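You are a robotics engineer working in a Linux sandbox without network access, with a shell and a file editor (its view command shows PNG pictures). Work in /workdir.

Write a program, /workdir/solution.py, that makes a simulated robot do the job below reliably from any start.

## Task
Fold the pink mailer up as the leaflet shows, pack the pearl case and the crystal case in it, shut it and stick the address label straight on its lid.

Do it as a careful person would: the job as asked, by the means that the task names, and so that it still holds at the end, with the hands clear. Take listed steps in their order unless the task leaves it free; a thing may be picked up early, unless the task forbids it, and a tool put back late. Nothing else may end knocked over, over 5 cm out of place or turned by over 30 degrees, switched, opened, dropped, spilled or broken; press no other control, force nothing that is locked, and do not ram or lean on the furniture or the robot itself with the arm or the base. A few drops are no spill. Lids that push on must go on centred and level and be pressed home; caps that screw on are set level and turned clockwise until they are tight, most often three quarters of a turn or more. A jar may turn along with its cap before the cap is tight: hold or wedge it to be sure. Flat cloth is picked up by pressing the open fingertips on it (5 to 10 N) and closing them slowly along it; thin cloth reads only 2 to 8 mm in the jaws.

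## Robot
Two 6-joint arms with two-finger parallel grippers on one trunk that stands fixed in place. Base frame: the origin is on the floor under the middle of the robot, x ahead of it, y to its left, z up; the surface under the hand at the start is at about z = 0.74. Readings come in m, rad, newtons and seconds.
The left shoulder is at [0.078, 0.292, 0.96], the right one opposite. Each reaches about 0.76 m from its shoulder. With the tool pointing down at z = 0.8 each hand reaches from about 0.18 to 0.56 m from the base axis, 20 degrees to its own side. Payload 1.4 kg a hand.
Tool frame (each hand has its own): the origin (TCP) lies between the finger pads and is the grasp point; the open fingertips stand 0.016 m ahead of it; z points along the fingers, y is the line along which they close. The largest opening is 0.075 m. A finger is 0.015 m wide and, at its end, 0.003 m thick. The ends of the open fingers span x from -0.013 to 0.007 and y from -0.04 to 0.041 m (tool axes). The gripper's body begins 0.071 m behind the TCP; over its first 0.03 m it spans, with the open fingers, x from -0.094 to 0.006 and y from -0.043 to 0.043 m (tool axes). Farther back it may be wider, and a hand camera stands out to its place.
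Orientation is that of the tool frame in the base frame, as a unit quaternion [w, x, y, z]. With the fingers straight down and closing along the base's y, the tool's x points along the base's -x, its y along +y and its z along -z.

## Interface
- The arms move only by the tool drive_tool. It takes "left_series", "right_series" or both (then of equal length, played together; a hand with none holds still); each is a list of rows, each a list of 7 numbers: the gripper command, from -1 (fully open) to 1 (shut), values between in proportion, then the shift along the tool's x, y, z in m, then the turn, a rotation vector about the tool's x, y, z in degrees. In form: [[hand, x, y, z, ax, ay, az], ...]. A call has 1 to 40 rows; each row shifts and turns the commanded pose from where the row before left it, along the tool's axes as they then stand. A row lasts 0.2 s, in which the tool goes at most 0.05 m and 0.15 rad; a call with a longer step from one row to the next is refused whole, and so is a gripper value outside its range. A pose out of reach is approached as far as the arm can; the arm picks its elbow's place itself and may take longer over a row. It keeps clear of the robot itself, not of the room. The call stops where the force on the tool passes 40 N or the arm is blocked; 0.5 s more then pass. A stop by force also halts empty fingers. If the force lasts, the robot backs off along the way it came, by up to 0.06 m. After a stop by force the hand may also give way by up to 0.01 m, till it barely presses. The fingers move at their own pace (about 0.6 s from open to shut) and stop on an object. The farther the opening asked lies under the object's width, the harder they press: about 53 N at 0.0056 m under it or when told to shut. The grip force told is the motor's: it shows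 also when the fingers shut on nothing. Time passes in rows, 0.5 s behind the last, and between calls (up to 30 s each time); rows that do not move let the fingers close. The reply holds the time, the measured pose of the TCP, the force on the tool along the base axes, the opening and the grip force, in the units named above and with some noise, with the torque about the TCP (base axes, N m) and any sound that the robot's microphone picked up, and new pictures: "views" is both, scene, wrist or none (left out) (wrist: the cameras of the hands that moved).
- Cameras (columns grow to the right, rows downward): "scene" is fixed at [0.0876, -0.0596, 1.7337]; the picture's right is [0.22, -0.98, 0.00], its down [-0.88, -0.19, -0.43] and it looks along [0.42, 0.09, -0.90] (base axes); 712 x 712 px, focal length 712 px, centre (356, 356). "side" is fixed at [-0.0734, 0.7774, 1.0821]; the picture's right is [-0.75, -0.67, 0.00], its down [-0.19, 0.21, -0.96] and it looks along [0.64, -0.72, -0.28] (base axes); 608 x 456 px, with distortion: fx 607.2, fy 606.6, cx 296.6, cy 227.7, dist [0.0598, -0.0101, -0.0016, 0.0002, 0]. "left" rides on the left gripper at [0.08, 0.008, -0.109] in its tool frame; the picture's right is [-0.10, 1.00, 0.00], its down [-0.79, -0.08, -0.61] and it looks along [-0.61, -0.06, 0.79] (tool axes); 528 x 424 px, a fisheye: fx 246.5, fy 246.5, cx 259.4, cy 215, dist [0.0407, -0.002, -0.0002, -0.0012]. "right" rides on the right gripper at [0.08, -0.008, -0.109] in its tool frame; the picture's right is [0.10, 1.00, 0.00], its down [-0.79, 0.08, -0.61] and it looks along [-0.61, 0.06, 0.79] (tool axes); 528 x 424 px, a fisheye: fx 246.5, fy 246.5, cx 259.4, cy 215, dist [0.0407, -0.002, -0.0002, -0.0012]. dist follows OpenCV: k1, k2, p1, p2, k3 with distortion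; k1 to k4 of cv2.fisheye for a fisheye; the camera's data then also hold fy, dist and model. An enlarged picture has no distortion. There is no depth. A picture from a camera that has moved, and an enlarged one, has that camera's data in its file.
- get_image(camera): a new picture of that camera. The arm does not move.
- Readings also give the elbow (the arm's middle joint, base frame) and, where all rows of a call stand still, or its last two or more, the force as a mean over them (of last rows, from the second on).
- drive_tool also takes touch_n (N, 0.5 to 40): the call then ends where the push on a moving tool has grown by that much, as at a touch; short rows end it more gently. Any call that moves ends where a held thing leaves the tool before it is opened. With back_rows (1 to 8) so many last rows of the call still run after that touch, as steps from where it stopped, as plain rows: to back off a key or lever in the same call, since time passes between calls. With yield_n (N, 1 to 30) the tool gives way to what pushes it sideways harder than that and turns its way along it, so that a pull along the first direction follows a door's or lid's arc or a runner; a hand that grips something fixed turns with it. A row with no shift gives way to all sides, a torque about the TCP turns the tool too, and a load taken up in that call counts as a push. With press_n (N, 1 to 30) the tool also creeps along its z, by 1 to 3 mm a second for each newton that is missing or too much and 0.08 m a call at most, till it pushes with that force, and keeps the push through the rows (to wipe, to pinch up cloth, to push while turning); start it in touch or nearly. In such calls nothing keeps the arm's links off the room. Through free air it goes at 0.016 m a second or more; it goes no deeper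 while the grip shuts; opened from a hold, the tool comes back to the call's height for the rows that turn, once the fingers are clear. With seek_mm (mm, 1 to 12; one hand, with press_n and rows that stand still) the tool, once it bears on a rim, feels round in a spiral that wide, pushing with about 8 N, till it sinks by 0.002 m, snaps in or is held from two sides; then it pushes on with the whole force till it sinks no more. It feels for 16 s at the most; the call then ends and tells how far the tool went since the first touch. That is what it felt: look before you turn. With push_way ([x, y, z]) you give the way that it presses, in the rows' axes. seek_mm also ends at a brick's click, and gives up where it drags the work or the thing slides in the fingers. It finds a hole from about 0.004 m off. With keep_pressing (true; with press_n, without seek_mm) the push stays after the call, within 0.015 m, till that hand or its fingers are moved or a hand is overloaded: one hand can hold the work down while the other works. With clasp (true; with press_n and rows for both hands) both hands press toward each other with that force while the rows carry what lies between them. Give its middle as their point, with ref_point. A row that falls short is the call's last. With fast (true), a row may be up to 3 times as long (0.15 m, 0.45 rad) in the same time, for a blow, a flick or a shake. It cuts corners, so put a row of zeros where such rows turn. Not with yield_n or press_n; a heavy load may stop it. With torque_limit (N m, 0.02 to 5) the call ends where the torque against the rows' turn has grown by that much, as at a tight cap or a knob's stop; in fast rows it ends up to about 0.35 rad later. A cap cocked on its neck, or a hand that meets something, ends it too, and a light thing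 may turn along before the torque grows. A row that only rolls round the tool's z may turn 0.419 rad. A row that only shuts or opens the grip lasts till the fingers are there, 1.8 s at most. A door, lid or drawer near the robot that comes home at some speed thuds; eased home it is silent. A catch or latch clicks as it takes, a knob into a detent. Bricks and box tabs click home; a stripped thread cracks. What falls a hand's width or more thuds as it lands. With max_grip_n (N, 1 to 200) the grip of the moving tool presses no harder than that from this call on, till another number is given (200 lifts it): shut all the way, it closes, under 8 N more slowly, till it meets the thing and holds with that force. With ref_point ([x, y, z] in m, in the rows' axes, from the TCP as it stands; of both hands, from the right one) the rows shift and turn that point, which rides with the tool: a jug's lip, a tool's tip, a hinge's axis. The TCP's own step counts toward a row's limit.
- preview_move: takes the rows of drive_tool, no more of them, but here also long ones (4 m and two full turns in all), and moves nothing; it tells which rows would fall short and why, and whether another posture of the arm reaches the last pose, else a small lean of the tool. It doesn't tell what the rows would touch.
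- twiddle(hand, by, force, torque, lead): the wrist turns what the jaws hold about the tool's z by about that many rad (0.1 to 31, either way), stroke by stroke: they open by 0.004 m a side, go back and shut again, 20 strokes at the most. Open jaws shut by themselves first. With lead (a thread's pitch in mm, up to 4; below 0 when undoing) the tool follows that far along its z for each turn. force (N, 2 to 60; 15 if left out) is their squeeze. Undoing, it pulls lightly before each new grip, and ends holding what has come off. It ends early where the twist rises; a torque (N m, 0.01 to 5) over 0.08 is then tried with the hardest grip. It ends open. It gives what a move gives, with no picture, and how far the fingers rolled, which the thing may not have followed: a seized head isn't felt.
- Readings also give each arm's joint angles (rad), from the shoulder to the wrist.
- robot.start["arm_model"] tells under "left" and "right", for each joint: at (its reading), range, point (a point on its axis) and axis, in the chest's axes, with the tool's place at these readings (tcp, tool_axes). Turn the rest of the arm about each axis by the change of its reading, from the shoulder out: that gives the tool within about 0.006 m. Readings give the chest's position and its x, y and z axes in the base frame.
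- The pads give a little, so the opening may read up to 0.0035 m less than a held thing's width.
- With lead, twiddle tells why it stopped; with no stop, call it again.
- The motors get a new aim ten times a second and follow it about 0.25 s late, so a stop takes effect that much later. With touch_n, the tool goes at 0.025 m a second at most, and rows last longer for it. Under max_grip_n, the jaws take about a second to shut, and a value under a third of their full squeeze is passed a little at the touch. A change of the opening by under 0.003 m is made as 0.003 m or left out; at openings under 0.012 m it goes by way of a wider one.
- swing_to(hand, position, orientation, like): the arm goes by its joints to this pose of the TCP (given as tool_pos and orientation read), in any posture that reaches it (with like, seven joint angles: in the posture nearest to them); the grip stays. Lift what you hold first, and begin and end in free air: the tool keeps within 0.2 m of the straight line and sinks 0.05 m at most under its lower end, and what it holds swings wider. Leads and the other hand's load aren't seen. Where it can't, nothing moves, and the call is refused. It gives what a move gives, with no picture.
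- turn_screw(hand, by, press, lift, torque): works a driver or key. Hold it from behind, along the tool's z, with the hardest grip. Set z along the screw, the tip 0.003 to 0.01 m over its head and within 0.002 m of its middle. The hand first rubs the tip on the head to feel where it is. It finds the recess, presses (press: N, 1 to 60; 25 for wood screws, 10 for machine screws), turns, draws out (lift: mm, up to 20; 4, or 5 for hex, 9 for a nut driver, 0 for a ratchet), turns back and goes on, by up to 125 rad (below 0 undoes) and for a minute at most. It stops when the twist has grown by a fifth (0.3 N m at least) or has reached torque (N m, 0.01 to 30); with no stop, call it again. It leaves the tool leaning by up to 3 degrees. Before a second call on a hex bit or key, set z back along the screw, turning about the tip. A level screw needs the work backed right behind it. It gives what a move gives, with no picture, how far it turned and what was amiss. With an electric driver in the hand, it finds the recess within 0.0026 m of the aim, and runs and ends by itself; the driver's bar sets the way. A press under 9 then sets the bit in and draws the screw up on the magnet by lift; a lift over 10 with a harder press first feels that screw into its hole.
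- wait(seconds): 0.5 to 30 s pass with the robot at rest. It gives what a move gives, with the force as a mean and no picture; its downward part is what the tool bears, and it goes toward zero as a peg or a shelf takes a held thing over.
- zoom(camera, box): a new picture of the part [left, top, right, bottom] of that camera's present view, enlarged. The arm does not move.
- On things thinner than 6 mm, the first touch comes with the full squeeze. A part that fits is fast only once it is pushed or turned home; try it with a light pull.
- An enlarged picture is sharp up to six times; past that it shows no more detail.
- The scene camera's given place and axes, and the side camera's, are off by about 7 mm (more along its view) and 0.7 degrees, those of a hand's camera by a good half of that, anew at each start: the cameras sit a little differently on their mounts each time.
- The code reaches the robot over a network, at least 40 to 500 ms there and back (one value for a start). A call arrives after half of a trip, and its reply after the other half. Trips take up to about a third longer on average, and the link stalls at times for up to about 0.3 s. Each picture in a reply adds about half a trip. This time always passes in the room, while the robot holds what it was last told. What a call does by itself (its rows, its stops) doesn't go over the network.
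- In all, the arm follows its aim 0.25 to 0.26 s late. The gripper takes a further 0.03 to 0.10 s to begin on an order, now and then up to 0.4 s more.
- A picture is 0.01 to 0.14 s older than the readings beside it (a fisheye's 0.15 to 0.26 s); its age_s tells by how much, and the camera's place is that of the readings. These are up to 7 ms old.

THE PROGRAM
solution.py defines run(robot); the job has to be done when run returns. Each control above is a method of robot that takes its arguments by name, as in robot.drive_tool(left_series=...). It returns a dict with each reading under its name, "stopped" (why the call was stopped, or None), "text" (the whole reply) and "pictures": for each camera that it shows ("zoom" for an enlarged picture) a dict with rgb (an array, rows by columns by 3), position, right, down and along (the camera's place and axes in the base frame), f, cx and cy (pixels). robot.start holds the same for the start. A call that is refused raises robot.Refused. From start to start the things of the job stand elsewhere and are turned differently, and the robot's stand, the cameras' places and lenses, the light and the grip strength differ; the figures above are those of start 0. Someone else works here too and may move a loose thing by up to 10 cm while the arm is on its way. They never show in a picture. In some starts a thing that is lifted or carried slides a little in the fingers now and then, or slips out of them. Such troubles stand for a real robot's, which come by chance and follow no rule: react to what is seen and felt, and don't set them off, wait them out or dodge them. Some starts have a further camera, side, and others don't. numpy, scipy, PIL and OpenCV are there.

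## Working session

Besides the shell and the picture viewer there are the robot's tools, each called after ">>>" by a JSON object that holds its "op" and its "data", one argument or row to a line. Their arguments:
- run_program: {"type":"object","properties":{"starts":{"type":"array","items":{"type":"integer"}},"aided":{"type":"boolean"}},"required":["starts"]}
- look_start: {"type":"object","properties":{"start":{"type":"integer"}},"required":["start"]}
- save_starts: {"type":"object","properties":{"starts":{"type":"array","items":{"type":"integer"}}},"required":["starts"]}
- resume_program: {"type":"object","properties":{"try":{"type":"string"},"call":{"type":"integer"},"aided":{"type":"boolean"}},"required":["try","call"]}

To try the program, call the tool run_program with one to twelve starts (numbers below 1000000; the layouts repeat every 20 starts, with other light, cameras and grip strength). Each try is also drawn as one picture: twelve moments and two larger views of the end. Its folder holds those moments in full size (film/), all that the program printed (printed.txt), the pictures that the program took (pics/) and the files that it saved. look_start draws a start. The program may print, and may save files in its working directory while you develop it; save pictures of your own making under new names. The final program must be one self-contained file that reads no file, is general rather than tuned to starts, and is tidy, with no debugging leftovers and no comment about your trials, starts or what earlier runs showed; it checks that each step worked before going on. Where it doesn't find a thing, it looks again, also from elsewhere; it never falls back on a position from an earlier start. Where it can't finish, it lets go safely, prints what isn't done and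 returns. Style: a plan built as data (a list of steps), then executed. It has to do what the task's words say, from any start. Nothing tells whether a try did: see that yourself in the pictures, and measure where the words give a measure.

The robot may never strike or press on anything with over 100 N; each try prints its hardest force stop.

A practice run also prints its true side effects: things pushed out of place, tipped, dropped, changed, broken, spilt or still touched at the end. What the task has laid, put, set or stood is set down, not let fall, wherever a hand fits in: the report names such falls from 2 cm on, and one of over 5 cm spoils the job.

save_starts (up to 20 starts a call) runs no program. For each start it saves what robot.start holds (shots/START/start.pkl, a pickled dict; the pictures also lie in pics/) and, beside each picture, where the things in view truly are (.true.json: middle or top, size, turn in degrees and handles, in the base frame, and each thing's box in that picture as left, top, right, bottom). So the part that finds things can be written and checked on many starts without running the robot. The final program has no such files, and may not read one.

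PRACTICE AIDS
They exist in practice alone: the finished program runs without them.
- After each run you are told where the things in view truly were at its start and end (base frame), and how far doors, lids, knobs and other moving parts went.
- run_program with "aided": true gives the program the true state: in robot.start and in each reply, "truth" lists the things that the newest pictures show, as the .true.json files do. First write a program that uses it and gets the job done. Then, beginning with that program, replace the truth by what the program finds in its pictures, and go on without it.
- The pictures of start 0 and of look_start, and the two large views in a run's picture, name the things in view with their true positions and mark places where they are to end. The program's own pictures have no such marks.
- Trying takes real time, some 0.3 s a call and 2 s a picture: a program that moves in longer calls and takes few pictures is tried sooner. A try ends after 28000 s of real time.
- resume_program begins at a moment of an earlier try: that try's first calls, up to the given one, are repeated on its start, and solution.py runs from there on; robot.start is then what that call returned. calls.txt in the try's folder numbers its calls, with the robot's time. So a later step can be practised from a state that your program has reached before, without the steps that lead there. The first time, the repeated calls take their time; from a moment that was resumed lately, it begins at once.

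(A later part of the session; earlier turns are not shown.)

```bash
cd /workdir/dev; cat c_flat.py d_cal.py e_card.py p_job.py y_dev.py bld dry lg
```

```text
# ---------------------------------------------------------------- the flat blank in pictures

def mirrored(half):
    return np.array(half + [(-x, y) for x, y in half[::-1] if x]) / 1000


EAR = [(89.4, 54.7), (133, 54.7), (137, 58.7), (137, 88.8), (112.3, 103), (89.4, 104.7)]
WING = [(82.4, 108), (90, 109.5), (98, 113.5), (104.5, 119), (115, 131), (127.7, 151), (127.7, 185.3), (82.4, 201)]
TUCK = [(77.5, 207), (77.5, 233), (75.5, 241.5), (70.5, 249), (63.5, 253.3), (55.5, 254.7)]
NOTCH = [(0, -95.3), (5.5, -96.8), (9.5, -100.8), (11, -106.3)]
OUTLINE = mirrored(
    NOTCH + [(89.4, -106.3)] + [(x, -y) for x, y in EAR[:0:-1]]
    + [(92, -54.7), (92, -53), (146.7, -53), (146.7, -49.7), (204.7, -46.6), (204.7, -37.5), (207, -36),
       (207, 36), (204.7, 37.5), (204.7, 46.6), (146.7, 49.7), (146.7, 53), (92, 53), (92, 54.7)]
    + EAR[1:] + [(89.4, 106.3), (82.4, 106.3)] + WING + [(82.4, 207)] + TUCK)
SLOTS = [np.array([(x + a, y + b) for a, b in ((-2.1, -11), (-2.1, 11), (2.1, 11), (2.1, -11))]) / 1000
         for x in (-86.3, 86.3) for y in (-27.3, 27.3)]
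CARD = 0.0016


def edge_points(polygons, step=0.004):
    """Points along the edges of level polygons, and the edges' directions."""
    points, directions = [], []
    for polygon in polygons:
        for a, b in zip(polygon, np.roll(polygon, -1, 0)):
            length = np.linalg.norm(b - a)
            if length > 0.007:
                along = np.arange(0.002, length - 0.0015, step)
                along += (length - along[-1] - along[0]) / 2
                points += list(a + along[:, None] * (b - a) / length)
                directions += [(b - a) / length] * len(along)
    return np.c_[points, np.zeros(len(points))], np.c_[directions, np.zeros(len(points))]


def blank_edges():
    points, directions = edge_points([OUTLINE] + SLOTS)
    x, y = np.abs(points[:, 0]), np.abs(points[:, 1])
    clear = (x < 0.206) & ~((np.abs(y - 0.054) < 0.0015) & (x < 0.137))
    return points[clear] + CARD * UP, directions[clear]


def placed(pose):
    """Origin and axes of something that lies on the table at (x, y, turn in degrees)."""
    return np.array([pose[0], pose[1], TABLE]), turn(UP, pose[2])


def pinkness(rgb):
    """1 on the mailer's card and 0 elsewhere, whatever the light."""
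    smooth = cv2.GaussianBlur(rgb.astype(np.float32), (0, 0), 0.7)
    red, green, blue = np.moveaxis(smooth, -1, 0)
    tint = (red + blue - 2 * green) / (red + green + blue + 120)
    card = tint[(red > 110) & (tint > 0.05)]
    level = 0.5 * np.median(card) if card.size > 100 else 0.05
    return np.clip(tint / level - 0.5, 0, 1) * np.clip((red - 55) / 40, 0, 1), smooth


def find_blank(view):
    """The pose of the flat blank that best covers the pink in the picture, and the share that is seen."""
    pixel = 0.005
    plan, grid = view.plan((0.35, 0.0), 0.55, pixel, TABLE)
    pink, smooth = pinkness(plan)
    wood = (smooth[..., 0] > 1.2 * smooth[..., 1]) & (smooth[..., 2] < 0.85 * smooth[..., 1])
    score = (pink - 0.15 - wood * (1 - pink)).astype(np.float32)
    best = (-np.inf,)
    for angle in range(-180, 180, 3):
        shape = np.zeros((111, 111), np.float32)
        corners = OUTLINE @ turn(UP, angle)[:2, :2].T / pixel + 55
        cv2.fillPoly(shape, [np.round(corners[:, ::-1] * 16).astype(np.int32)], 1.0, cv2.LINE_8, 4)
        _, top, _, (column, row) = cv2.minMaxLoc(cv2.matchTemplate(score, shape, cv2.TM_CCORR))
        best = max(best, (top / shape.sum(), *grid[row + 55, column + 55, :2], angle))
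    return np.array(best[1:]), best[0]


def fit_to_blank(view, pose, reaches=(30, 20, 12, 8, 5, 3, 3, 2)):
    """Shift and turn the view's camera till the flat blank's edges fit. Returns how many edge points do."""
    origin, axes = placed(pose)
    points, directions = blank_edges()
    points, directions = origin + points @ axes.T, directions @ axes.T
    pink, smooth = pinkness(view.rgb)
    light = 0.4 * smooth[..., 0] + 0.6 * smooth[..., 2]
    dark = (smooth[..., 0] < 60).astype(np.float32)
    pivot = view.position + view.axes[:, 2] * (view.position[2] - TABLE) * 0.8
    for reach in reaches:
        pixels = view.project(points)
        tangent = unit(view.project(points + 0.001 * directions) - pixels)
        normal = np.c_[-tangent[:, 1], tangent[:, 0]]
        stride = max(0.25, reach / 20)
        k = int(round(max(1.0, reach / 8) / stride))
        offsets = np.arange(-int(reach / stride) - 2 * k, int(reach / stride) + 2 * k + 1) * stride
        lines = pixels[:, None] + offsets[:, None] * normal[:, None]
        p, b, d = (view.sample(image, lines) for image in (pink, light, dark))
        offsets = offsets[2 * k:-2 * k]
        step = (p[:, :-4 * k] + p[:, k:-3 * k] - p[:, 3 * k:-k] - p[:, 4 * k:]) / 2
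        if reach <= 5:
            merit = (b[:, k:-3 * k] - b[:, 3 * k:-k]) / (b[:, :-4 * k] + 20) * (step > 0.25) / 0.08
        else:
            merit = step * (1 - np.maximum(d[:, 4 * k:], d[:, 3 * k:-k])) * (1 - 0.3 * np.abs(offsets) / reach) / 0.4
        miss, good = peaks(merit, offsets)
        good &= view.inside(pixels) & ((points - view.position) @ view.axes[:, 2] > 0.02)
        if good.sum() < 15:
            return 0
        slopes = []
        for nudge in np.eye(6) * 1e-4:
            moved = (points[good] - pivot - nudge[:3]) @ rot(nudge[3:]) + pivot
            slopes.append(((view.project(moved) - pixels[good]) * normal[good]).sum(1) / 1e-4)
        prior = np.diag([2500.0] * 3 + [100.0] * 3) * (10 if reach > 8 else 1)
        change, left = robust_step(np.array(slopes).T, miss[good], max(0.35, reach / 6), prior)
        view.position = pivot + rot(change[3:]) @ (view.position - pivot) + change[:3]
        view.axes = rot(change[3:]) @ view.axes
        pivot = pivot + change[:3]
    return int((np.abs(left) < 0.7).sum())


def peaks(merit, offsets):
    """Where each row of merits is highest, and whether that is a true peak above 1."""
    top = merit.argmax(1)
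    inner = np.clip(top, 1, merit.shape[1] - 2)
    a, b, c = (merit[np.arange(len(top)), inner + i] for i in (-1, 0, 1))
    fine = np.clip(0.5 * (a - c) / (a - 2 * b + c - 1e-9), -1, 1)
    return offsets[inner] + fine * (offsets[1] - offsets[0]), (b > 1) & (top == inner)


def robust_step(slopes, miss, scale, prior, pull=0.0):
    change = np.zeros(slopes.shape[1])
    for widen in (3, 3, 2, 1, 1, 1, 1):
        weight = 1 / (1 + ((miss - slopes @ change) / (scale * widen)) ** 2) ** 2 / scale ** 2
        change = np.linalg.solve(slopes.T @ (slopes * weight[:, None]) + prior, slopes.T @ (weight * miss) + pull)
    return change, miss - slopes @ change


# ---------------------------------------------------------------- calibration on the blank

SIGN = {'left': 1, 'right': -1}
TRUNK_PITCH = -0.019
NAIL = np.array([0.006, 0.0016, -0.0003])   # the fingertip's corner that a hand camera sees, from TIP
SURVEY = [  # ahead, toward the hand's own side, height, body, tilt, lean
    (0.00, 0.08, 0.10, 0, 0, 0), (0.04, 0.00, 0.09, 45, 25, 90), (0.06, -0.10, 0.09, 10, 30, 150),
    (-0.05, -0.08, 0.10, -50, 20, 60), (0.07, 0.03, 0.09, -80, 30, 180), (0.04, 0.10, 0.11, -20, 20, -140),
    (0.00, 0.10, 0.09, 40, 15, -70)]


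def park(hand):
    return np.array([0.30, SIGN[hand] * 0.43, 0.95]), DOWN


def nail_pixel(view):
    """Where the dark finger that enters an enlarged picture from below ends."""
    red = cv2.GaussianBlur(view.rgb[..., 0], (0, 0), 1.5)
    height, width = red.shape
    ground = np.median(red[:height // 4])
    finger = np.percentile(red[-height // 8:], 10)
    _, labels = cv2.connectedComponents((red < (ground + finger) / 2).astype(np.uint8))
    found = np.bincount(labels[-1], minlength=2)[1:]
    if not found.any() or np.percentile(red[:height // 3], 2) < 1.4 * finger + 15:
        return None
    rows, columns = np.nonzero(labels == found.argmax() + 1)
    top = rows.min()
    end = columns[rows == top + int(view.focal[0] * 0.005)]
    if top < 5 or not 0.008 < (np.ptp(end) + 1) / view.focal[0] < 0.045:
        return None
    return np.array([end.mean() + 0.5, top])


def sight_nails(rig, hand, view):
    """Rays from the hand's camera to the corners of its fingertips: (point in the tool frame, ray)."""
    tip, axes = rig.read(hand)
    gap = rig.reading[hand + '_finger_gap']
    rays = []
    for side in ((-1, 1) if gap > 0.01 else (0,)):
        corner = NAIL * [1, side, 1] + [0, side * gap / 2, 0]
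        close = rig.enlarge(hand, view.project(tip + axes @ (corner - [0, 0, 0.002])), 24)
        pixel = nail_pixel(close)
        if pixel is not None:
            rays.append((corner, unit(np.r_[(pixel - close.centre) / close.focal, 1])))
    return rays


def sight_blank(rig, hand, view, pose):
    """The arm's posture as read, and its camera's pose in the blank's frame as seen."""
    arm = rig.arms[hand]
    posture = arm.posture(*arm.tool_under(view))
    arm.correct(view)
    if fit_to_blank(view, pose) < 70:
        return None
    origin, axes = placed(pose)
    return hand, posture, axes.T @ (view.position - origin), axes.T @ view.axes


def solve_calibration(rig, sights, nails, pose):
    """Fit the arms' errors, the cameras' mounts and the blank's pose to the sights. Returns the pose and each misfit."""
    columns = {h: [np.array(c) for c in zip(*(sight[1:] for sight in sights if sight[0] == h))] for h in HANDS}
    spread = np.r_[np.tile([0.03, 0.015, 0.02, 0.05, 0.04, 0.07] + [0.004] * 3 + [0.005] * 3 + [0.004, 0.006], 2),
                   0.02, 0.02, 0.03]

    def unpack(x):
        for i, hand in enumerate(HANDS):
            arm, own = rig.arms[hand], x[14 * i:14 * i + 14]
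            arm.offsets, arm.lean = own[:6], rot([own[12], own[13] + TRUNK_PITCH, 0])
            arm.mount = (arm.stated[0] + own[6:9], rot(own[9:12]) @ arm.stated[1])
        return pose + x[28:] * [1, 1, 57.3]

    def misfit(x):
        origin, axes = placed(unpack(x))
        errors, rays = [], []
        for hand, (postures, positions, cameras) in columns.items():
            arm = rig.arms[hand]
            tips, tools = arm.pose_at(postures)
            seen = axes @ cameras @ arm.mount[1].T
            errors.append(np.c_[(origin + positions @ axes.T - seen @ arm.mount[0] - tips) / 0.0007,
                                rotvec(seen @ tools.transpose(0, 2, 1)) / 0.002])
            rays += [(unit((corner - arm.mount[0]) @ arm.mount[1]) - ray) / 0.0015 for corner, ray in nails[hand]]
        return np.concatenate([np.vstack(errors).ravel(), *rays, x / spread])

    fit = least_squares(misfit, np.zeros(31), loss='soft_l1', f_scale=1.5, x_scale=0.01)
    return unpack(fit.x), np.linalg.norm(fit.fun[:6 * len(sights)].reshape(-1, 6)[:, :3], axis=1) * 0.0007


def calibrate(job):
    """Show the blank to both hand cameras from several postures and learn how far the readings are off."""
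    rig = job.rig
    rig.travel({h: (*park(h), OPENING) for h in HANDS})
    for _ in range(3):
        pose, share = find_blank(rig.picture('scene'))
        if share < 0.3:
            continue
        middle = np.clip(pose[:2] + 0.05 * heading(pose[2] + 90)[:2], [0.33, -0.05], [0.38, 0.05])
        sights, nails = [], {h: [] for h in HANDS}
        for hand in HANDS:
            side = SIGN[hand]
            for i, (ahead, aside, height, body, tilt, lean) in enumerate(SURVEY):
                tip = np.array([middle[0] + ahead, middle[1] + side * aside, TABLE + height])
                rig.travel({hand: (tip, stance(side * body, tilt, side * lean), OPENING * (i != 1))}, rest=3)
                view = rig.picture(hand)
                if len(nails[hand]) < 5:
                    nails[hand] += sight_nails(rig, hand, view)
                sights.append(sight_blank(rig, hand, view, pose))
            rig.travel({hand: park(hand)})
        sights = [sight for sight in sights if sight]
        if min(sum(sight[0] == h for sight in sights) for h in HANDS) < 5:
            continue
        job.pose, misfit = solve_calibration(rig, sights, nails, pose)
        log('calibration', job.pose, np.round(misfit * 1000, 1), [len(nails[h]) for h in HANDS],
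            [(np.degrees(a.offsets).round(1), ((a.mount[0] - a.stated[0]) * 1000).round(1)) for a in rig.arms.values()])
        if np.sort(misfit)[-2] < 0.003 and all(fix_camera(job, name) or name != 'scene' for name in job.fixed):
            return
    raise Trouble('the flat mailer was not found')


def fix_camera(job, name):
    """Find a fixed camera's true pose from where it shows the blank."""
    view = job.rig.picture(name)
    if name == 'scene':
        view = job.rig.enlarge(name, view.project(placed(job.pose)[0] + 0.07 * heading(job.pose[2] + 90)),
                               0.25 * view.focal[0] / np.linalg.norm(view.position - placed(job.pose)[0]))
    stated = view.position
    count = fit_to_blank(view, job.pose, (45, 30, 20, 12, 8, 5, 3, 3, 2))
    log('camera', name, count, view.position - stated)
    job.fixed[name] = (view.position, view.axes) if count > 90 and np.linalg.norm(view.position - stated) < 0.06 else None
    return job.fixed[name] is not None


# ---------------------------------------------------------------- the mailer as hinged panels

def cut_panels():
    """Each panel's parent, a point on its crease, the way it runs from there when flat, and its outline (mm)."""
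    def band(half, near, far):
        return [(-half, near), (half, near), (half, far), (-half, far)]

    def both(half):
        return [tuple(p) for p in mirrored(half) * 1000]

    panels = {'base': (None, (0, 0), (0, 0), band(92, -52.4, 52.4)),
              'front': ('base', (0, -52.4), (0, -1), both(NOTCH + [(89.4, -106.3), (89.4, -52.4)])),
              'back': ('base', (0, 52.4), (0, 1), band(89.4, 52.4, 106.4)),
              'lid': ('back', (0, 106.4), (0, 1), band(82.4, 106.4, 207.3)),
              'tuck': ('lid', (0, 207.3), (0, 1), both(TUCK))}
    parts = [('front ear', 'front', 89.4, [(x, -y) for x, y in EAR]), ('back ear', 'back', 89.4, EAR),
             ('wing', 'lid', 82.4, WING), ('outer', 'base', 92, [(92, -53), (146.6, -53), (146.6, 53), (92, 53)]),
             ('top', 'outer', 146.6, [(146.6, -49.7), (152.4, -49.7), (152.4, 49.7), (146.6, 49.7)]),
             ('inner', 'top', 152.4, [(152.4, -49.7), (204.7, -46.6), (204.7, 46.6), (152.4, 49.7)])]
    for side, way in (('left', -1), ('right', 1)):
        for name, parent, crease, outline in parts:
            panels[f'{side} {name}'] = (parent if parent in panels else f'{side} {parent}', (way * crease, 0), (way, 0),
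                                        [(way * x, y) for x, y in outline])
    return panels


PANELS = cut_panels()
PIVOT = 0.8     # height of the creases' axes over the table, mm


def fold(angles):
    """Turn and shift (mm) that take each panel from the flat blank to its place at these crease angles."""
    moves = {'base': (np.eye(3), np.zeros(3))}
    for name, (parent, crease, way, _) in list(PANELS.items())[1:]:
        spin, point = turn(np.cross([*way, 0], UP), angles.get(name, 0.0)), np.array([*crease, PIVOT])
        axes, shift = moves[parent]
        moves[name] = (axes @ spin, axes @ (point - spin @ point) + shift)
    return moves


def on_panel(name, point, angles):
    """Where a point of the flat blank (mm) lies when it is folded."""
    axes, shift = fold(angles)[name]
    return axes @ point + shift


# ---------------------------------------------------------------- the job

class Job:
    """What is known about the robot and the things."""

    def __init__(self, robot):
        self.rig = Rig(robot)
        self.fixed = {name: None for name in robot.start['pictures'] if name not in HANDS}
        self.pose = None

    def at(self, x, y, z=0.0):
        """A point given in mm in the mailer's frame."""
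        origin, axes = placed(self.pose)
        return origin + axes @ np.array([x, y, z]) / 1000

    def aim(self, point, axes, gap=0.0, finger=(0, 0, 0), force=(0, 0, 0)):
        """An aim given in the mailer's frame and in mm; with `finger`, the point is for the fingertip on that side."""
        frame = placed(self.pose)[1]
        offset = frame @ axes[:, 1] * np.sign(axes[:, 1] @ finger) * gap / 2000
        return Aim(self.at(*point) - offset, frame @ axes, gap / 1000, push(frame @ force, offset))


def pointing(body, tilt=0.0, lean=0.0):
    """A stance in the mailer's frame; its directions are counted from the mailer's y, toward its left."""
    return stance(body + 90, tilt, lean + 90)

# ================================================================ dev harness
import pickle, os, traceback, sys, base64, zlib
np.set_printoptions(precision=4,suppress=True,linewidth=220)
SHOW=['.']; _LOG=[None]; _P=[None]
def log(*a):
    if _LOG[0] is None: _LOG[0]=open('log.txt','a')
    print(f'[{_P[0].n if _P[0] else 0}]',*a,file=_LOG[0],flush=True)
class Proxy:
    def __init__(s,r,n=0): s.r=r; s.n=n; s.start=r.start; s.Refused=r.Refused; s.T={}; s.last=r.start; s.eat(r.start)
    def eat(s,rep):
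        s.T={t['name'].replace('pink mailer ',''):t for t in rep.get('truth',[])}; s.last=rep
    def __getattr__(s,k):
        f=getattr(s.r,k)
        def g(**kw):
            s.n+=1; rep=f(**kw); s.eat(rep)
            extra=[l for l in rep['text'].split('\n') if l and not l.startswith(('left_','right_','time','chest','left joints','right joints','stops so far'))]
            if k=='drive_tool' and (extra or rep['stopped']): log('  !!',str(extra)[:200])
            return rep
        return g
def short(n): return ''.join(w[0] for w in n.split())
def truth(tag=''):
    T=_P[0].T; m=T.get('pink mailer')
    log('   T',tag,m and (m['centre'],m['yaw'],m['tilt']),' '.join(f"{short(n)}={t['now']:.0f}" for n,t in sorted(T.items()) if 'now' in t and abs(t['now'])>0.5))
def state(job,hand,tag=''):
    o,a=placed(job.pose); p,R=job.rig.where(hand); c=job.rig.aim[hand].tip
    log('   S',tag,hand,'at',np.round(a.T@(p-o)*1000,1),'aim',np.round(a.T@(c-o)*1000,1),'F',np.round(a.T@job.rig.force(hand),1),'gap',job.rig.reading[hand+'_finger_gap'])
def both(job,tag=''):
    o,a=placed(job.pose); T=_P[0].T; m=T.get('pink mailer'); out=[]
    for h in HANDS:
        p,R=job.rig.where(h); f=lambda v,n=0:','.join(f'{x:.{n}f}' for x in v)
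        if np.linalg.norm(p-o)<0.33: out.append(f"{h[0].upper()} {f(a.T@(p-o)*1000)} e {f(a.T@(p-job.rig.aim[h].tip)*1000)} F {f(a.T@job.rig.force(h),1)} g{job.rig.gap(h)*1000:.0f}")
    log(tag,'|',' | '.join(out),'|',m and f"box {f(a.T@(np.array(m['centre'])-o)*1000)} {m['yaw']-job.pose[2]:.0f} t{m['tilt']}",' '.join(f"{short(n)}={t['now']:.0f}" for n,t in sorted(T.items()) if 'now' in t and abs(t['now'])>1.5 and re.search(SHOW[0],short(n))))
def cheat(job):
    if globals().get('DRY'): return
    m=_P[0].T['pink mailer']; job.pose=np.array([*m['centre'][:2],m['yaw']])
def peek(job,point=(0,0,30),half=0.13,cam='side'):
    o,a=placed(job.pose); P=o+a@np.array(point)/1000; v=job.dev_cams[cam]
    return job.rig.enlarge(cam,v.project(P),half*v.focal[0]/np.linalg.norm(P-v.position))
def dump(job,i):
    r=job.rig.robot; job.rig.robot=None
    pickle.dump((job.__dict__|{'rig':job.rig.__dict__|{'arms':{h:a.__dict__ for h,a in job.rig.arms.items()},'aim':{h:tuple(a) for h,a in job.rig.aim.items()}},'dev_cams':{k:v.__dict__|{'rgb':v.rgb[:1,:1]} for k,v in job.dev_cams.items()}},i,r.n),open(f'ck_{i:02d}.pkl','wb')); job.rig.robot=r
def make(cls,d): o=cls.__new__(cls); o.__dict__.update(d); return o
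REC=[]
_play=Rig.play
def _rec(s,*a,**k):
    r=_play(s,*a,**k)
    for h in HANDS: REC.append((h,s.arms[h].posture(*s.command[h]),s.arms[h].posture(*s.read(h)),s.force(h),k.get('rest',0),_P[0].n))
    return r
Rig.play=_rec
def run(robot):
    first=0
    if RESUME:
        d,first,n=pickle.loads(zlib.decompress(base64.b64decode(RESUME))); _P[0]=robot=Proxy(robot,n)
        job=make(Job,d); job.rig=make(Rig,d['rig']); job.rig.arms={h:make(Arm,a) for h,a in d['rig']['arms'].items()}; job.rig.robot=robot; job.rig.__dict__.setdefault('adrift',set(HANDS)); job.rig.aim={h:Aim(*a) for h,a in job.rig.aim.items()}
        job.dev_cams={k:make(View,v) for k,v in d['dev_cams'].items()}
    else:
        _P[0]=robot=Proxy(robot); job=Job(robot); job.dev_cams={k:View(p) for k,p in robot.start['pictures'].items()}
    try:
        for i,(name,fn,*args) in enumerate(PLAN):
            if i<first: continue
            if i>=STOP: break
            log('=== step',i,name); fn(job,*args); truth('end'); dump(job,i+1)
    except Exception:
        t=traceback.format_exc().split('\n'); log('Traceback',' < '.join(l.strip()[18:] for l in t[::-1] if l.startswith('  File'))[:150],t[-2])
    pickle.dump(REC,open('rec.pkl','wb'))
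#!/usr/bin/env python3
"""bld [-r RUN STEP] [-s STOP] extra.py ... : build dev solution from parts ([a-x]_*.py) + extras; prints the resume call"""
import sys,glob,os,pickle,base64,zlib,py_compile,re
os.chdir('/workdir/dev'); a=sys.argv[1:]; res='None'; stop=99
while a and a[0] in('-r','-s'):
    if a[0]=='-r':
        run=glob.glob('/workdir/runs/'+a[1]+'*')[0]; raw=open(f'{run}/ck_{int(a[2]):02d}.pkl','rb').read(); res=repr(base64.b64encode(zlib.compress(raw)).decode())
        print('resume: try',os.path.basename(run),'call',pickle.loads(raw)[2]); a=a[3:]
    else: stop=int(a[1]); a=a[2:]
parts=[f for f in sorted(glob.glob('[a-s]_*.py'))]
src=''.join(open(f).read() for f in parts+['y_dev.py']+a)+f'\nSTOP={stop}\nRESUME={res}\n'
compile(src,'solution.py','exec'); open('/workdir/solution.py','w').write(src); print('built',len(src))
#!/usr/bin/env python3
"""dry [layout]: run solution.py (built with -r) against a mock robot that tracks perfectly"""
import sys,os,pickle,copy,json,glob,numpy as np,zlib,base64
from scipy.spatial.transform import Rotation as Ro
os.makedirs('/tmp/dry',exist_ok=True); os.chdir('/tmp/dry'); os.system('rm -f /tmp/dry/*')
G={'__name__':'sol'}; exec(compile(open('/workdir/solution.py').read(),'solution.py','exec'),G)
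L=int(sys.argv[1]) if len(sys.argv)>1 else 15
S=pickle.load(open(f'/workdir/shots/{L}/start.pkl','rb'))
class M:
    class Refused(Exception): pass
    def __init__(s):
        s.start=dict(S); s.r={k:v for k,v in S.items() if k!='pictures'}
        if G['RESUME']: s.r.update(pickle.loads(zlib.decompress(base64.b64decode(G['RESUME'])))[0]['rig']['reading'])
        s.r['truth']=[dict(name='pink mailer',centre=[0.27,0.02,0.74],yaw=-90,tilt=0)]
    def rep(s,**k): return dict(s.r,text='',stopped=None,**k)
    def drive_tool(s,**k):
        for h in('left','right'):
            if h+'_series' not in k: continue
            w,x,y,z=s.r[h+'_orientation']; R=Ro.from_quat([x,y,z,w]).as_matrix(); p=np.array(s.r[h+'_tool_pos'])
            assert len(k[h+'_series'])<=40
            for row in k[h+'_series']:
                assert np.linalg.norm(row[1:4])<=0.05 and np.linalg.norm(row[4:])<=8.59,row
                p=p+R@row[1:4]; R=R@Ro.from_rotvec(row[4:],degrees=True).as_matrix()
            x,y,z,w=Ro.from_matrix(R).as_quat(); s.r[h+'_orientation']=[w,x,y,z]; s.r[h+'_tool_pos']=list(p); s.r[h+'_finger_gap']=(1-row[0])*0.0375
        return s.rep(pictures={})
    def get_image(s,camera): return s.rep(pictures={camera:S['pictures'][camera]})
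    def zoom(s,camera,box): return s.rep(pictures={'zoom':S['pictures'][camera]})
    def swing_to(s,hand,position,orientation,like=None): s.r[hand+'_orientation']=orientation; s.r[hand+'_tool_pos']=position; return s.rep()
    def wait(s,seconds): return s.rep()
    def preview_move(s,**k): return s.rep()
G['DRY']=True
G['run'](M()); t=open('log.txt').read(); print(t[t.index('Traceback'):][-900:] if 'Traceback' in t else 'dry ok'); 
#!/bin/bash
# lg [RUN] : print log of newest (or named) run
d=$( [ -n "$1" ] && ls -d /workdir/runs/$1* | head -1 || ls -dt /workdir/runs/* | head -1); echo $d; cut -c1-${W:-230} $d/log.txt
```

```bash
cd /workdir/dev; cat x_base.py x11.py
```

```text
X,Y=np.eye(3)[:2]
def ang(n): return _P[0].T[n]['now'] if n in _P[0].T else np.nan
OTHER={'left':'right','right':'left'}
SIDE={'left':-1,'right':1}
def crease(name,along):
    _,p,w,o=PANELS[name]; n=np.array([*w,0.]); e=np.abs(np.cross(n,UP)); p=np.array([*p,0.])
    return p+e*along+1.6*UP,n,((np.array(o)-p[:2])@n[:2]).max()
def flip(job,h,name,along,body,most,d=3,press=12):
    rig=job.rig; H,n,L=crease(name,along); g=L+d; R=lambda a: turn(np.cross(n,UP),a)@pointing(body)
    heel=lambda out,z,F=0*UP: job.aim(H+n*(L+out)+(z-1.6)*UP,R(-4),g,n,F)
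    while rig.arms[h].margin(*job.aim(H-n*(d+8),R(most),g,-n)[:2])<0.06: most-=1
    rig.travel({h:heel(3,60)}); rig.play([{h:heel(3,4)}],rest=2); rig.settle(h)
    rig.play([{h:heel(3,0,-2*UP)},{h:heel(-2,0,-2*UP-2*n),'rows':7}],rest=1)
    H=H+n*(placed(job.pose)[1].T@(rig.where(h)[0]-heel(0,0).tip)@n)*1000
    toe=lambda a,gap,F,z=0: job.aim(H-n*d+z*UP,R(a),gap,-n,-F*UP)
    rig.play([{h:toe(-1.5,g,press)._replace(push=push(-press*UP))}],rest=1)
    keep=lambda a: a._replace(gap=0.03)
    rig.play([{h:keep(Aim())}],rest=4,max_grip_n=11); g0=g=rig.gap(h)*1000
    rig.play([{h:keep(toe(a,g-d*(1-np.cos(np.radians(a)))-a/30,press))} for a in np.linspace(2,most,most//3)],rest=1); both(job,'flip %s L%.1f g0 %.1f grip %.1f'%(short(name),L,g0,rig.reading[h+'_grasp_force'])); g=rig.gap(h)*1000
    good=g>L-6 or globals().get('DRY')
    back=max(most*0.5,3)
    rig.play([{h:keep(toe(back,g,press*0.6))}],swing=0.08)
    rig.play([{h:toe(back,g+12,0,3),'rows':3},{h:toe(back,g+12,0,60)}],rest=1,max_grip_n=200); cheat(job); return good
def pin(job,h,point,R,force=14):
    job.rig.travel({h:job.aim((*point,85),R)}); job.rig.play([{h:job.aim((*point,6),R)},{h:job.aim((*point,1.6),R),'rows':2},{h:job.aim((*point,1.6),R,force=-force*UP)}],rest=1)
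def unpin(job,h):
    a=job.rig.aim[h]; job.rig.play([{h:Aim(push=FREE)},{h:Aim(a.tip+0.09*UP)}]); job.rig.travel({h:park(h)})
def drag(job,goal):
    rig=job.rig; P={'left':(-122,0),'right':(122,0)}; start=job.pose; goal=np.array(goal)
    p0={h:job.at(*P[h]) for h in HANDS}; job.pose=goal; way={h:placed(goal)[1].T@unit(job.at(*P[h])-p0[h]) for h in HANDS}; job.pose=start
    A=lambda z,N=0,mu=0:{h:job.aim((*P[h],z),pointing(0,10,180),force=N*(mu*way[h]-UP)) for h in HANDS}
    rig.travel(A(75)); rig.play([A(6),A(1.6)|{'rows':2},A(1.6,3)],rest=1); fr=[A(1.6,3,1)]
    for t in np.linspace(0,1,9)[1:]: job.pose=start+t*(goal-start); fr.append(A(1.6,3,1))
    rig.play(fr,step=0.008,rest=2); rig.play([A(1.6,2),A(1.6),A(75)]); both(job,'up'); cheat(job)
def drags(job,goal):
    goal=np.array(goal)
    for i in range(3):
        if np.linalg.norm(job.pose[:2]-goal[:2])<0.008 or (i and globals().get('DRY')): break
        drag(job,goal)
    job.rig.travel({h:park(h) for h in HANDS})
def lift(job,h,name,along,body,most):
    for i in range(3):
        if flip(job,h,name,along,body,most): return 0.5*(most-12)
def sweep(job,h,name,along,body,lean,first,last,pinned,hold=7):
    rig=job.rig; H,n,L=crease(name,along); H=H-0.8*UP; R=turn(np.cross(n,UP),-lean)@pointing(body); face=101-lean
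    way=lambda a: n*np.cos(np.radians(a))+UP*np.sin(np.radians(a))
    def at(a,off=0,F=0,z=0):
        edge=H+L*way(a); b=max(a,face); depth=min(12,edge[2]-3) if a<90 else 12
        return job.aim(edge-depth*way(b)-(2.5+off)*way(b+90)+z*UP,R,0,force=F*way(b+90))
    rig.travel({h:at(first,9,0,50)}); pin(job,OTHER[h],*pinned); rig.play([{h:at(first,9)}],rest=1)
    F=1.2 if 'ear' in name else 2.5
    rig.play([{h:at(first,0,F),'rows':3}]+[{h:at(a,0,F)} for a in np.arange(first+5,last+.1,5)]+[{h:at(last,0,F)}],rest=2); both(job,'swept '+short(name))
    rig.robot.wait(seconds=hold); rest=0.65*(last-12)
    rig.play([{h:at(a,2)} for a in np.linspace(last,rest-5,7)]+[{h:at(rest-5,8)},{h:at(rest-5,10,0,55)}],rest=1); both(job,'rest'); unpin(job,OTHER[h]); cheat(job)
def inner(job):
    for h in HANDS:
        lift(job,h,h+' inner',0,0,50)
        job.rig.travel({h:park(h)})
def back_ear(job,h):
    s=SIDE[h]; a=lift(job,h,h+' back ear',72,0,33); sweep(job,h,h+' back ear',74,0,25,a,163,((-s*45,-20),pointing(0,15,s*90))); job.rig.travel({h:park(h)})
def front(job):
    flip(job,'left','front',-60,-90,32); a=9; sweep(job,'left','front',-60,-90,12,a,146,((50,12),pointing(0,20,-90))); job.rig.travel({'left':park('left')})

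def hold_front(job,h):
    rig=job.rig; s=SIDE[h]; R=turn(X,4)@pointing(s*90,32,-s*90); G=lambda gap,z,F=0:{h:job.aim((s*42,-54.3-z*.07,25+z),R,gap,force=-F*UP)}
    rig.travel(G(32,55)); rig.play([G(32,0)],rest=1); rig.play([G(0,0)],rest=2,max_grip_n=30); rig.play([G(0,0,4)])
def let_go(job,h,gap=0.024,up=0.07):
    a=job.rig.aim[h]; job.rig.play([{h:Aim(push=FREE)},{h:Aim(gap=gap),'rows':3},{h:Aim(a.tip+up*UP)}]); job.rig.travel({h:park(h)})
def front_ear(job,h):
    rig=job.rig; s=SIDE[h]; R=pointing(s*90,38,-s*90); r=30
    def at(a,off=0,F=0,z=0,wide=None):
        c,n=np.cos(np.radians(a)),np.sin(np.radians(a)); normal=np.array([-s*n,c,0])
        p=np.array([s*(89.4+r*c+6),-54+r*n-4*np.clip(c*3,0,1),23+z])-normal*(1+off)
        gap=wide or min(60,p[1]+55.5+np.interp(a,[90,135],[14,0])) if a>60 else 45
        return job.aim(p,R,gap,Y,F*normal)
    rig.travel({h:at(0,10,0,55)}); hold_front(job,OTHER[h]); rig.play([{h:at(0,10)}],rest=1)
    rig.play([{h:at(a,0,np.interp(a,[0,110,135],[.4,1,0]))} for a in range(0,136,9)],rest=1); both(job,'swept')
    rig.play([{h:at(150),'rows':2},{h:at(163)._replace(gap=0.012),'rows':2}],rest=2); both(job,'pressed'); rig.robot.wait(seconds=7)
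    rig.play([{h:at(a,1),'rows':2} for a in(150,130,110,95)]+[{h:at(92,6)},{h:at(92,6,0,50)}],rest=1); both(job,'rest'); let_go(job,OTHER[h]); rig.travel({h:park(h)}); cheat(job)
def ear_hold(job,wall,lean,gap,F=0,z=0,r=21,y=73,yaw=0):
    return job.aim(on_panel('right back ear',np.array([89.4+r,y,0.8]),{'back':wall,'right back ear':90-yaw})+z*UP,turn(UP,yaw)@pointing(0,lean,180),gap,force=-F*UP)
def back(job):
    rig=job.rig; h='right'; G=lambda *a,**k:{h:ear_hold(job,*a,**k)}
    hold_front(job,'left'); cheat(job); rig.travel(G(0,-8,26,z=50)); rig.play([G(0,-8,26)],rest=1); rig.settle(h); rig.play([G(0,-8,0)],rest=3,max_grip_n=200); both(job,'gripped')
    rig.play([G(a,a-8,0,3) for a in range(0,61,5)],rest=2); both(job,'up'); rig.robot.wait(seconds=7)
    rig.play([G(a,a-8,0,1) for a in range(60,31,-7)],rest=1); rig.play([G(32,24,20)],rest=2); both(job,'open'); cheat(job)
    rig.play([G(31,-8,20)],rest=1); rig.settle(h); rig.play([G(31,-8,0)],rest=3); both(job,'gripped')
    rig.play([G(a,a-39,0,3) for a in range(31,92,5)]+[G(91,52,0,6)],rest=2); both(job,'held'); let_go(job,'left'); both(job,'alone'); cheat(job); peek(job)
def chain(o,t,i,r,off):
    a=np.radians([o,o+t,o+t+i]); d=np.c_[np.cos(a),np.sin(a)]
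    return np.array([92,0.8])+54.6*d[0]+5.8*d[1]+r*d[2]+off*np.array([d[2,1],-d[2,0]])
def side(job,h):
    rig=job.rig; s=SIDE[h]
    def at(p,tilt,gap,F=0): return {h:job.aim((s*p[0],0,p[1]),turn(Y,s*tilt)@pointing(0,np.interp(tilt,[45,62],[32,20]),180),gap,-s*X,-F*UP)}
    def go(tag,*ws,rest=1,**k): rig.play([at(*w) for w in ws],step=0.007,swing=0.07,rest=rest,**k); both(job,tag)
    if h=='left': rig.play([{'right':ear_hold(job,91,52,0,6,yaw=a)} for a in (9,18,27)],rest=1); both(job,'yawed'); cheat(job)
    rig.travel(at((212,70),45,0)); go('behind',((210,7),45,0))
    go('up',((196,8),45,0),((192,22),45,0),((185,36),45,0),(chain(22,11,31,40,2),45,20),(chain(37,17,36,38,2),45,50),(chain(55,30,40,36,1),45,50),((76,77),45,52))
    go('over',((66,62),45,44)); go('down',((64,46),36,38),((64,38),28,34)); go('down',((70,30),14,24)); go('down',((78,28),4,15)); go('pinch',((85,26),0,7),rest=3,max_grip_n=12)
    rig.robot.wait(seconds=7); both(job,'held')
    def ridge(rho,lam,tau,g,x,y,z,F=0): return {h:job.aim((s*x,y,z),turn(Y,s*tau)@pointing(s*rho,lam,180),g,s*X+Y,-F*UP)}
    def go(tag,*ws,rest=1,**k): rig.play([ridge(*w) for w in ws],step=0.005,swing=0.06,rest=rest,**k); both(job,tag)
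    go('open',(0,32,0,14,92.8,0,26),(0,32,0,14,92.8,0,42))
    go('turn',(20,32,3,20,95,2,46),(40,30,8,30,96,8,51)); go('turn',(55,28,14,40,94.5,13,55),(68,28,18,48,93,18,57))
    go('on',(75,28,18,50,92,20,58.5,1),(78,28,18,50,88,20,59.5,3))
    go('press',(76,26,10,52,89,20,59,6),rest=2)
    for rho,tau in ((76,2),(77,-4),(79,-7)): go('rho %d'%rho,(rho,19,tau,60,90,22,59,7),rest=2)
    for F in (11,15,19): go('press %d'%F,(79,19,-7,60,90,22,58,F),rest=2)
    go('off',(79,20,-4,60,88,22,58,0),rest=1); go('off',(76,20,0,60,86,22,90,0),rest=1); cheat(job)
def swap(job):
    rig=job.rig; P=lambda z,F=0:{'left':job.aim((-91.5,0,z),turn(Y,-28)@pointing(-90,8,180),0,force=-F*UP)}
    rig.travel(P(85)); rig.play([P(61),P(57.5)|{'rows':2},P(57.5,7)],rest=1); both(job,'pinned')
    rig.play([{'right':ear_hold(job,91,52,0,3,yaw=a)} for a in (18,9,0,-8)],rest=1); a=rig.aim['right']; both(job,'unyaw')
    rig.play([{'right':Aim(gap=0.016,push=FREE),'rows':3},{'right':Aim(a.tip-0.07*a.axes[:,2]+0.03*UP)}]); both(job,'swapped'); cheat(job)
def free(job):
    unpin(job,'left'); job.rig.travel({'right':park('right')}); both(job,'free'); cheat(job); peek(job); job.rig.picture('scene')

def hold_lid(job,h):
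    rig=job.rig; s=SIDE[h]; R=pointing(s*90,38,-s*90); G=lambda gap,z:{h:job.aim(np.array([s*45,53.4,128])-z*R[:,2],R,gap)}
    rig.travel(G(36,105)); rig.play([G(36,0)],rest=1); rig.settle(h); rig.play([G(0,0)],rest=2,max_grip_n=30)
def off_lid(job,h):
    a=job.rig.aim[h]; job.rig.play([{h:Aim(gap=0.03,push=FREE),'rows':3},{h:Aim(a.tip-0.105*a.axes[:,2])}])
def wing(job,h,tight=23):
    rig=job.rig; s=SIDE[h]; R=pointing(s*90,38,-s*90); r=30
    def at(a,off=0,F=0,z=0):
        c,n=np.cos(np.radians(a)),np.sin(np.radians(a)); normal=np.array([-s*n,-c,0])
        p=np.array([s*(82.4+r*c+6),53.4-r*n+4*np.clip(c*3,0,1),122+z])-normal*(1+off)
        gap=min(60,54.5-p[1]+np.interp(a,[90,135],[14,0])) if a>60 else 45
        return {h:job.aim(p,R,gap,-Y,F*normal)}
    hold_lid(job,OTHER[h]); both(job,'holding'); rig.travel(at(0,10,0,50)); rig.play([at(0,10)],rest=1)
    rig.play([at(a,0,np.interp(a,[0,110,135],[.3,1.5,0])) for a in range(0,136,9)],rest=1); both(job,'swept')
    rig.play([{h:job.aim((s*40,54.2,122),R,tight,Y),'rows':4}],rest=2); both(job,'pressed'); rig.robot.wait(seconds=7); peek(job,(0,30,100))
    rig.play([at(a,1)|{'rows':2} for a in(135,120,105,92,82)]+[at(78,6),at(78,6,0,45)],rest=1); both(job,'rest'); rig.travel({h:park(h)})
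    off_lid(job,OTHER[h]); rig.travel({OTHER[h]:park(OTHER[h])}); both(job,'free'); cheat(job)
def on_tuck(lam,th,r,z=0.8,x=25): return on_panel('tuck',np.array([x,207.3+r,z]),{'back':89.4,'lid':lam,'tuck':th})
def pin_ridge(job,h,force=18):
    s=SIDE[h]; P=lambda z,F=0:{h:job.aim((s*(89.3+max(z-62,0)*0.7),0,z),turn(Y,s*35)@pointing(0),0,force=-F*UP)}
    job.rig.travel(P(100)); job.rig.play([P(62)],rest=1); job.rig.settle(h); job.rig.play([P(57.5)|{'rows':2},P(57.5,force)],rest=1)
def tuck(job):
    rig=job.rig; h='right'; R=lambda g: turn(X,g)@pointing(90,20,-90)
    pin_ridge(job,'left'); both(job,'pinned')
    G=lambda lam,th,gap,r=9,out=0:{h:job.aim(on_tuck(lam,th,r,x=25+out),R(lam+th),gap)}
    rig.travel(G(0,0,36,20,95)); rig.play([G(0,0,36,20),G(0,0,36)],rest=1); rig.settle(h); rig.play([G(0,0,0)],rest=2,max_grip_n=40)
    rig.play([G(-30*t,106*t,0,9-4*t) for t in np.linspace(0,1,18)],rest=1); both(job,'bent'); rig.robot.wait(seconds=7); both(job,'held'); peek(job,(0,50,100))
    rig.play([G(-30+21*t,106-48*t,0,5) for t in np.linspace(0,1,6)]+[G(-9,58,24,5)|{'rows':3},G(-9,58,24,40,20),G(-9,58,24,45,100)],rest=1); both(job,'rest')
def shut(job):
    rig=job.rig; h='right'; x=25; A=placed(job.pose)[1]
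    def span(lam,s,near,F=0*UP):
        far=on_panel('lid',np.array([x,106.4+s,0]),{'back':91,'lid':lam}); d=far-near
        N=0.11*np.radians(0.5*lam+10)*(lam>0)/(s/1000)*turn(X,lam)@-Y
        a=job.aim((far+near)/2+UP,turn(X,np.degrees(np.arctan2(d[2],d[1])))@pointing(90,10,-90),min(np.linalg.norm(d),75))
        return {h:a._replace(push=push(A@N,A@d/2000)+push(A@F,-A@d/2000))}
    def S(lam,th,s,r): return span(lam,s,on_panel('tuck',np.array([x,207.3+r,0]),{'back':91,'lid':lam,'tuck':th}),0.087*np.radians(max(th-62,0))/(r/1000)*turn(X,lam+th)@-Y)
    def O(lam,s,lean,gap=75): return span(lam,s,on_panel('lid',np.array([x,106.4+s,0]),{'back':91,'lid':lam})-gap*(turn(X,lean)@Y))
    def go(tag,*fr,step=0.006): rig.play(fr,step=step,rest=2); both(job,tag)
    a=O(-19,85,0)[h]; rig.travel({h:a._replace(tip=a.tip+job.at(110,0,35)-job.at(0,0,0))}); go('over',{h:a._replace(tip=a.tip+0.035*UP)},{h:a},step=0.03)
    go('lid',*[O(l,np.interp(l,[-15,45],[80,72]),np.interp(l,[0,45],[0,-18])) for l in range(-15,46,5)],step=0.01)
    go('land',O(45,72,-18,54)|{'rows':3},S(45,62,70,35))
    go('fold',*[S(45+2*t,62+58*t,70-3*t,35-2*t) for t in np.linspace(0.1,1,10)]); peek(job,(0,0,60))
    go('edge',S(60,117,67,31),step=0.004); peek(job,(0,0,60))
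    go('in',S(66,115,67,30),step=0.004); go('in',S(75,112,67,28),step=0.004); peek(job,(0,0,60))
    go('open',O(76,68,25,36),O(76,68,8,36),step=0.004); go('open',O(77,70,5,50),O(78,76,3,72),step=0.004)
    go('down',O(85,80,0),O(90,80,0),step=0.004); a=rig.aim[h]
    for F in (3,6): go('press',{h:a._replace(push=push(-F*UP,A@Y*0.0375))})
    peek(job,(0,0,40)); go('off',{h:a._replace(push=FREE)},{h:a._replace(tip=a.tip+0.07*UP,push=FREE)},step=0.01); peek(job,(0,0,40))
    unpin(job,'left'); rig.travel({h:park(h)}); both(job,'free'); cheat(job)
def near(job,P,half=0.07,cam='side'):
    v=job.dev_cams[cam]; return job.rig.enlarge(cam,v.project(P),half*v.focal[0]/np.linalg.norm(P-v.position))
def lab(job,tag):
    t=_P[0].T.get('address label',{}); log(tag,t.get('centre'),t.get('yaw'),t.get('tilt'),t.get('foot_top_z'),'tip',job.rig.where('right')[0],'F',job.rig.force('right'),'gap',job.rig.gap('right'))
def peel(job,T=35):
    rig=job.rig; h='right'; rig.travel({'left':(np.array([0.25,0.5,1.0]),DOWN)}); rig.picture('scene'); t=_P[0].T.get('address label',dict(centre=[.562,-.215,.815],yaw=-54)); c=np.array(t['centre'])+0.0003*UP
    d=heading(t['yaw']+90); R=stance(t['yaw']+180,T,t['yaw']-90); k=d*np.cos(np.radians(T))+UP*np.sin(np.radians(T))
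    def A(u,w,g): return {h:Aim(c+((u-40)*d+w*UP+k*g/2)/1000,R,g/1000)}
    def go(tag,*fr,**kw): rig.play(fr,step=0.005,rest=2,**kw); lab(job,tag); near(job,c)
    rig.travel(A(-25,25,30)); rig.play([A(-8,-12,30)],rest=1); rig.settle(h); go('under',A(7.5,-12,30))
    go('scoop',*[A(8+7*t,-12+14*t,30*(1-t))|{'rows':2} for t in (0.15,0.3,0.45,0.6)]); go('pinch',*[A(8+7*t,-12+14*t,30*(1-t))|{'rows':2} for t in (0.8,1)],max_grip_n=30)
    go('peel',A(19,15,0)); go('peel',A(28,35,0)); go('peel',A(35,60,0)); go('off',A(35,90,0)); v=rig.picture(h); near(job,c+0.06*UP)
def stick(job,T=50):
    rig=job.rig; h='right'; R=pointing(90,T,180); top=54.5; x=20; P=job.at(x,0,55); cheat(job)
    def A(a,g=0,dy=0,dz=0): return {h:job.aim((x,42-59.5*np.cos(np.radians(a))+dy,top+59.5*np.sin(np.radians(a))+dz),R,g,-Y)}
    def go(tag,*fr,**kw): rig.play(fr,step=0.005,rest=2,**kw); lab(job,tag); near(job,P,0.08)
    rig.travel(A(93-T,dz=45)); rig.play([A(93-T,dz=8)],rest=1); rig.settle(h); lab(job,'over')
    go('touch',A(90-T)); go('lay',*[A(a) for a in np.linspace(90-T,5,8)])
    L=lambda y,z,F=0:{'left':job.aim((x,y,top+z),pointing(-90,30,90),0,force=-F*UP)}
    rig.travel(L(22,60)); rig.play([L(22,6)],rest=1); go('pressed',L(22,0),L(22,0,5))
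    go('open',A(5,10)|{'rows':3}); go('out',A(5,10,-12,1),A(5,10,-30,1)); go('away',A(5,10,-45,10),A(5,10,-45,60))
    rig.travel({h:park(h)}); rig.play([L(22,0),L(22,8)])
    D=lambda y,z,F=0:{'left':job.aim((x,y,top+z),pointing(0),36,force=-F*UP)}
    rig.play([D(34,15)])
    for y in (34,18,2,-14,-30): rig.play([D(y,8),D(y,0),D(y,0,6)|{'rows':2},{'rows':2},D(y,0),D(y,8)],step=0.01); lab(job,'dab')
    rig.play([D(-30,70)]); rig.travel({'left':park('left')}); near(job,P,0.08); near(job,P,0.12,'scene'); lab(job,'end'); both(job)
PLAN=[('cal',calibrate),('drag',drags,(0.322,0.0,-90)),('inner',inner),('ear',back_ear,'left'),('ear',back_ear,'right'),('drag',drags,(0.365,0.0,-90)),('front',front),('ear',front_ear,'right'),('ear',front_ear,'left'),('back',back),('side',side,'left'),('swap',swap),('side',side,'right'),('free',free),
 ('wing',wing,'right'),('wing',wing,'left'),('tuck',tuck),('shut',shut),('peel',peel),('stick',stick)]
SHOW[0]='^.lw|^l$|^t|^lt|^ft'
```

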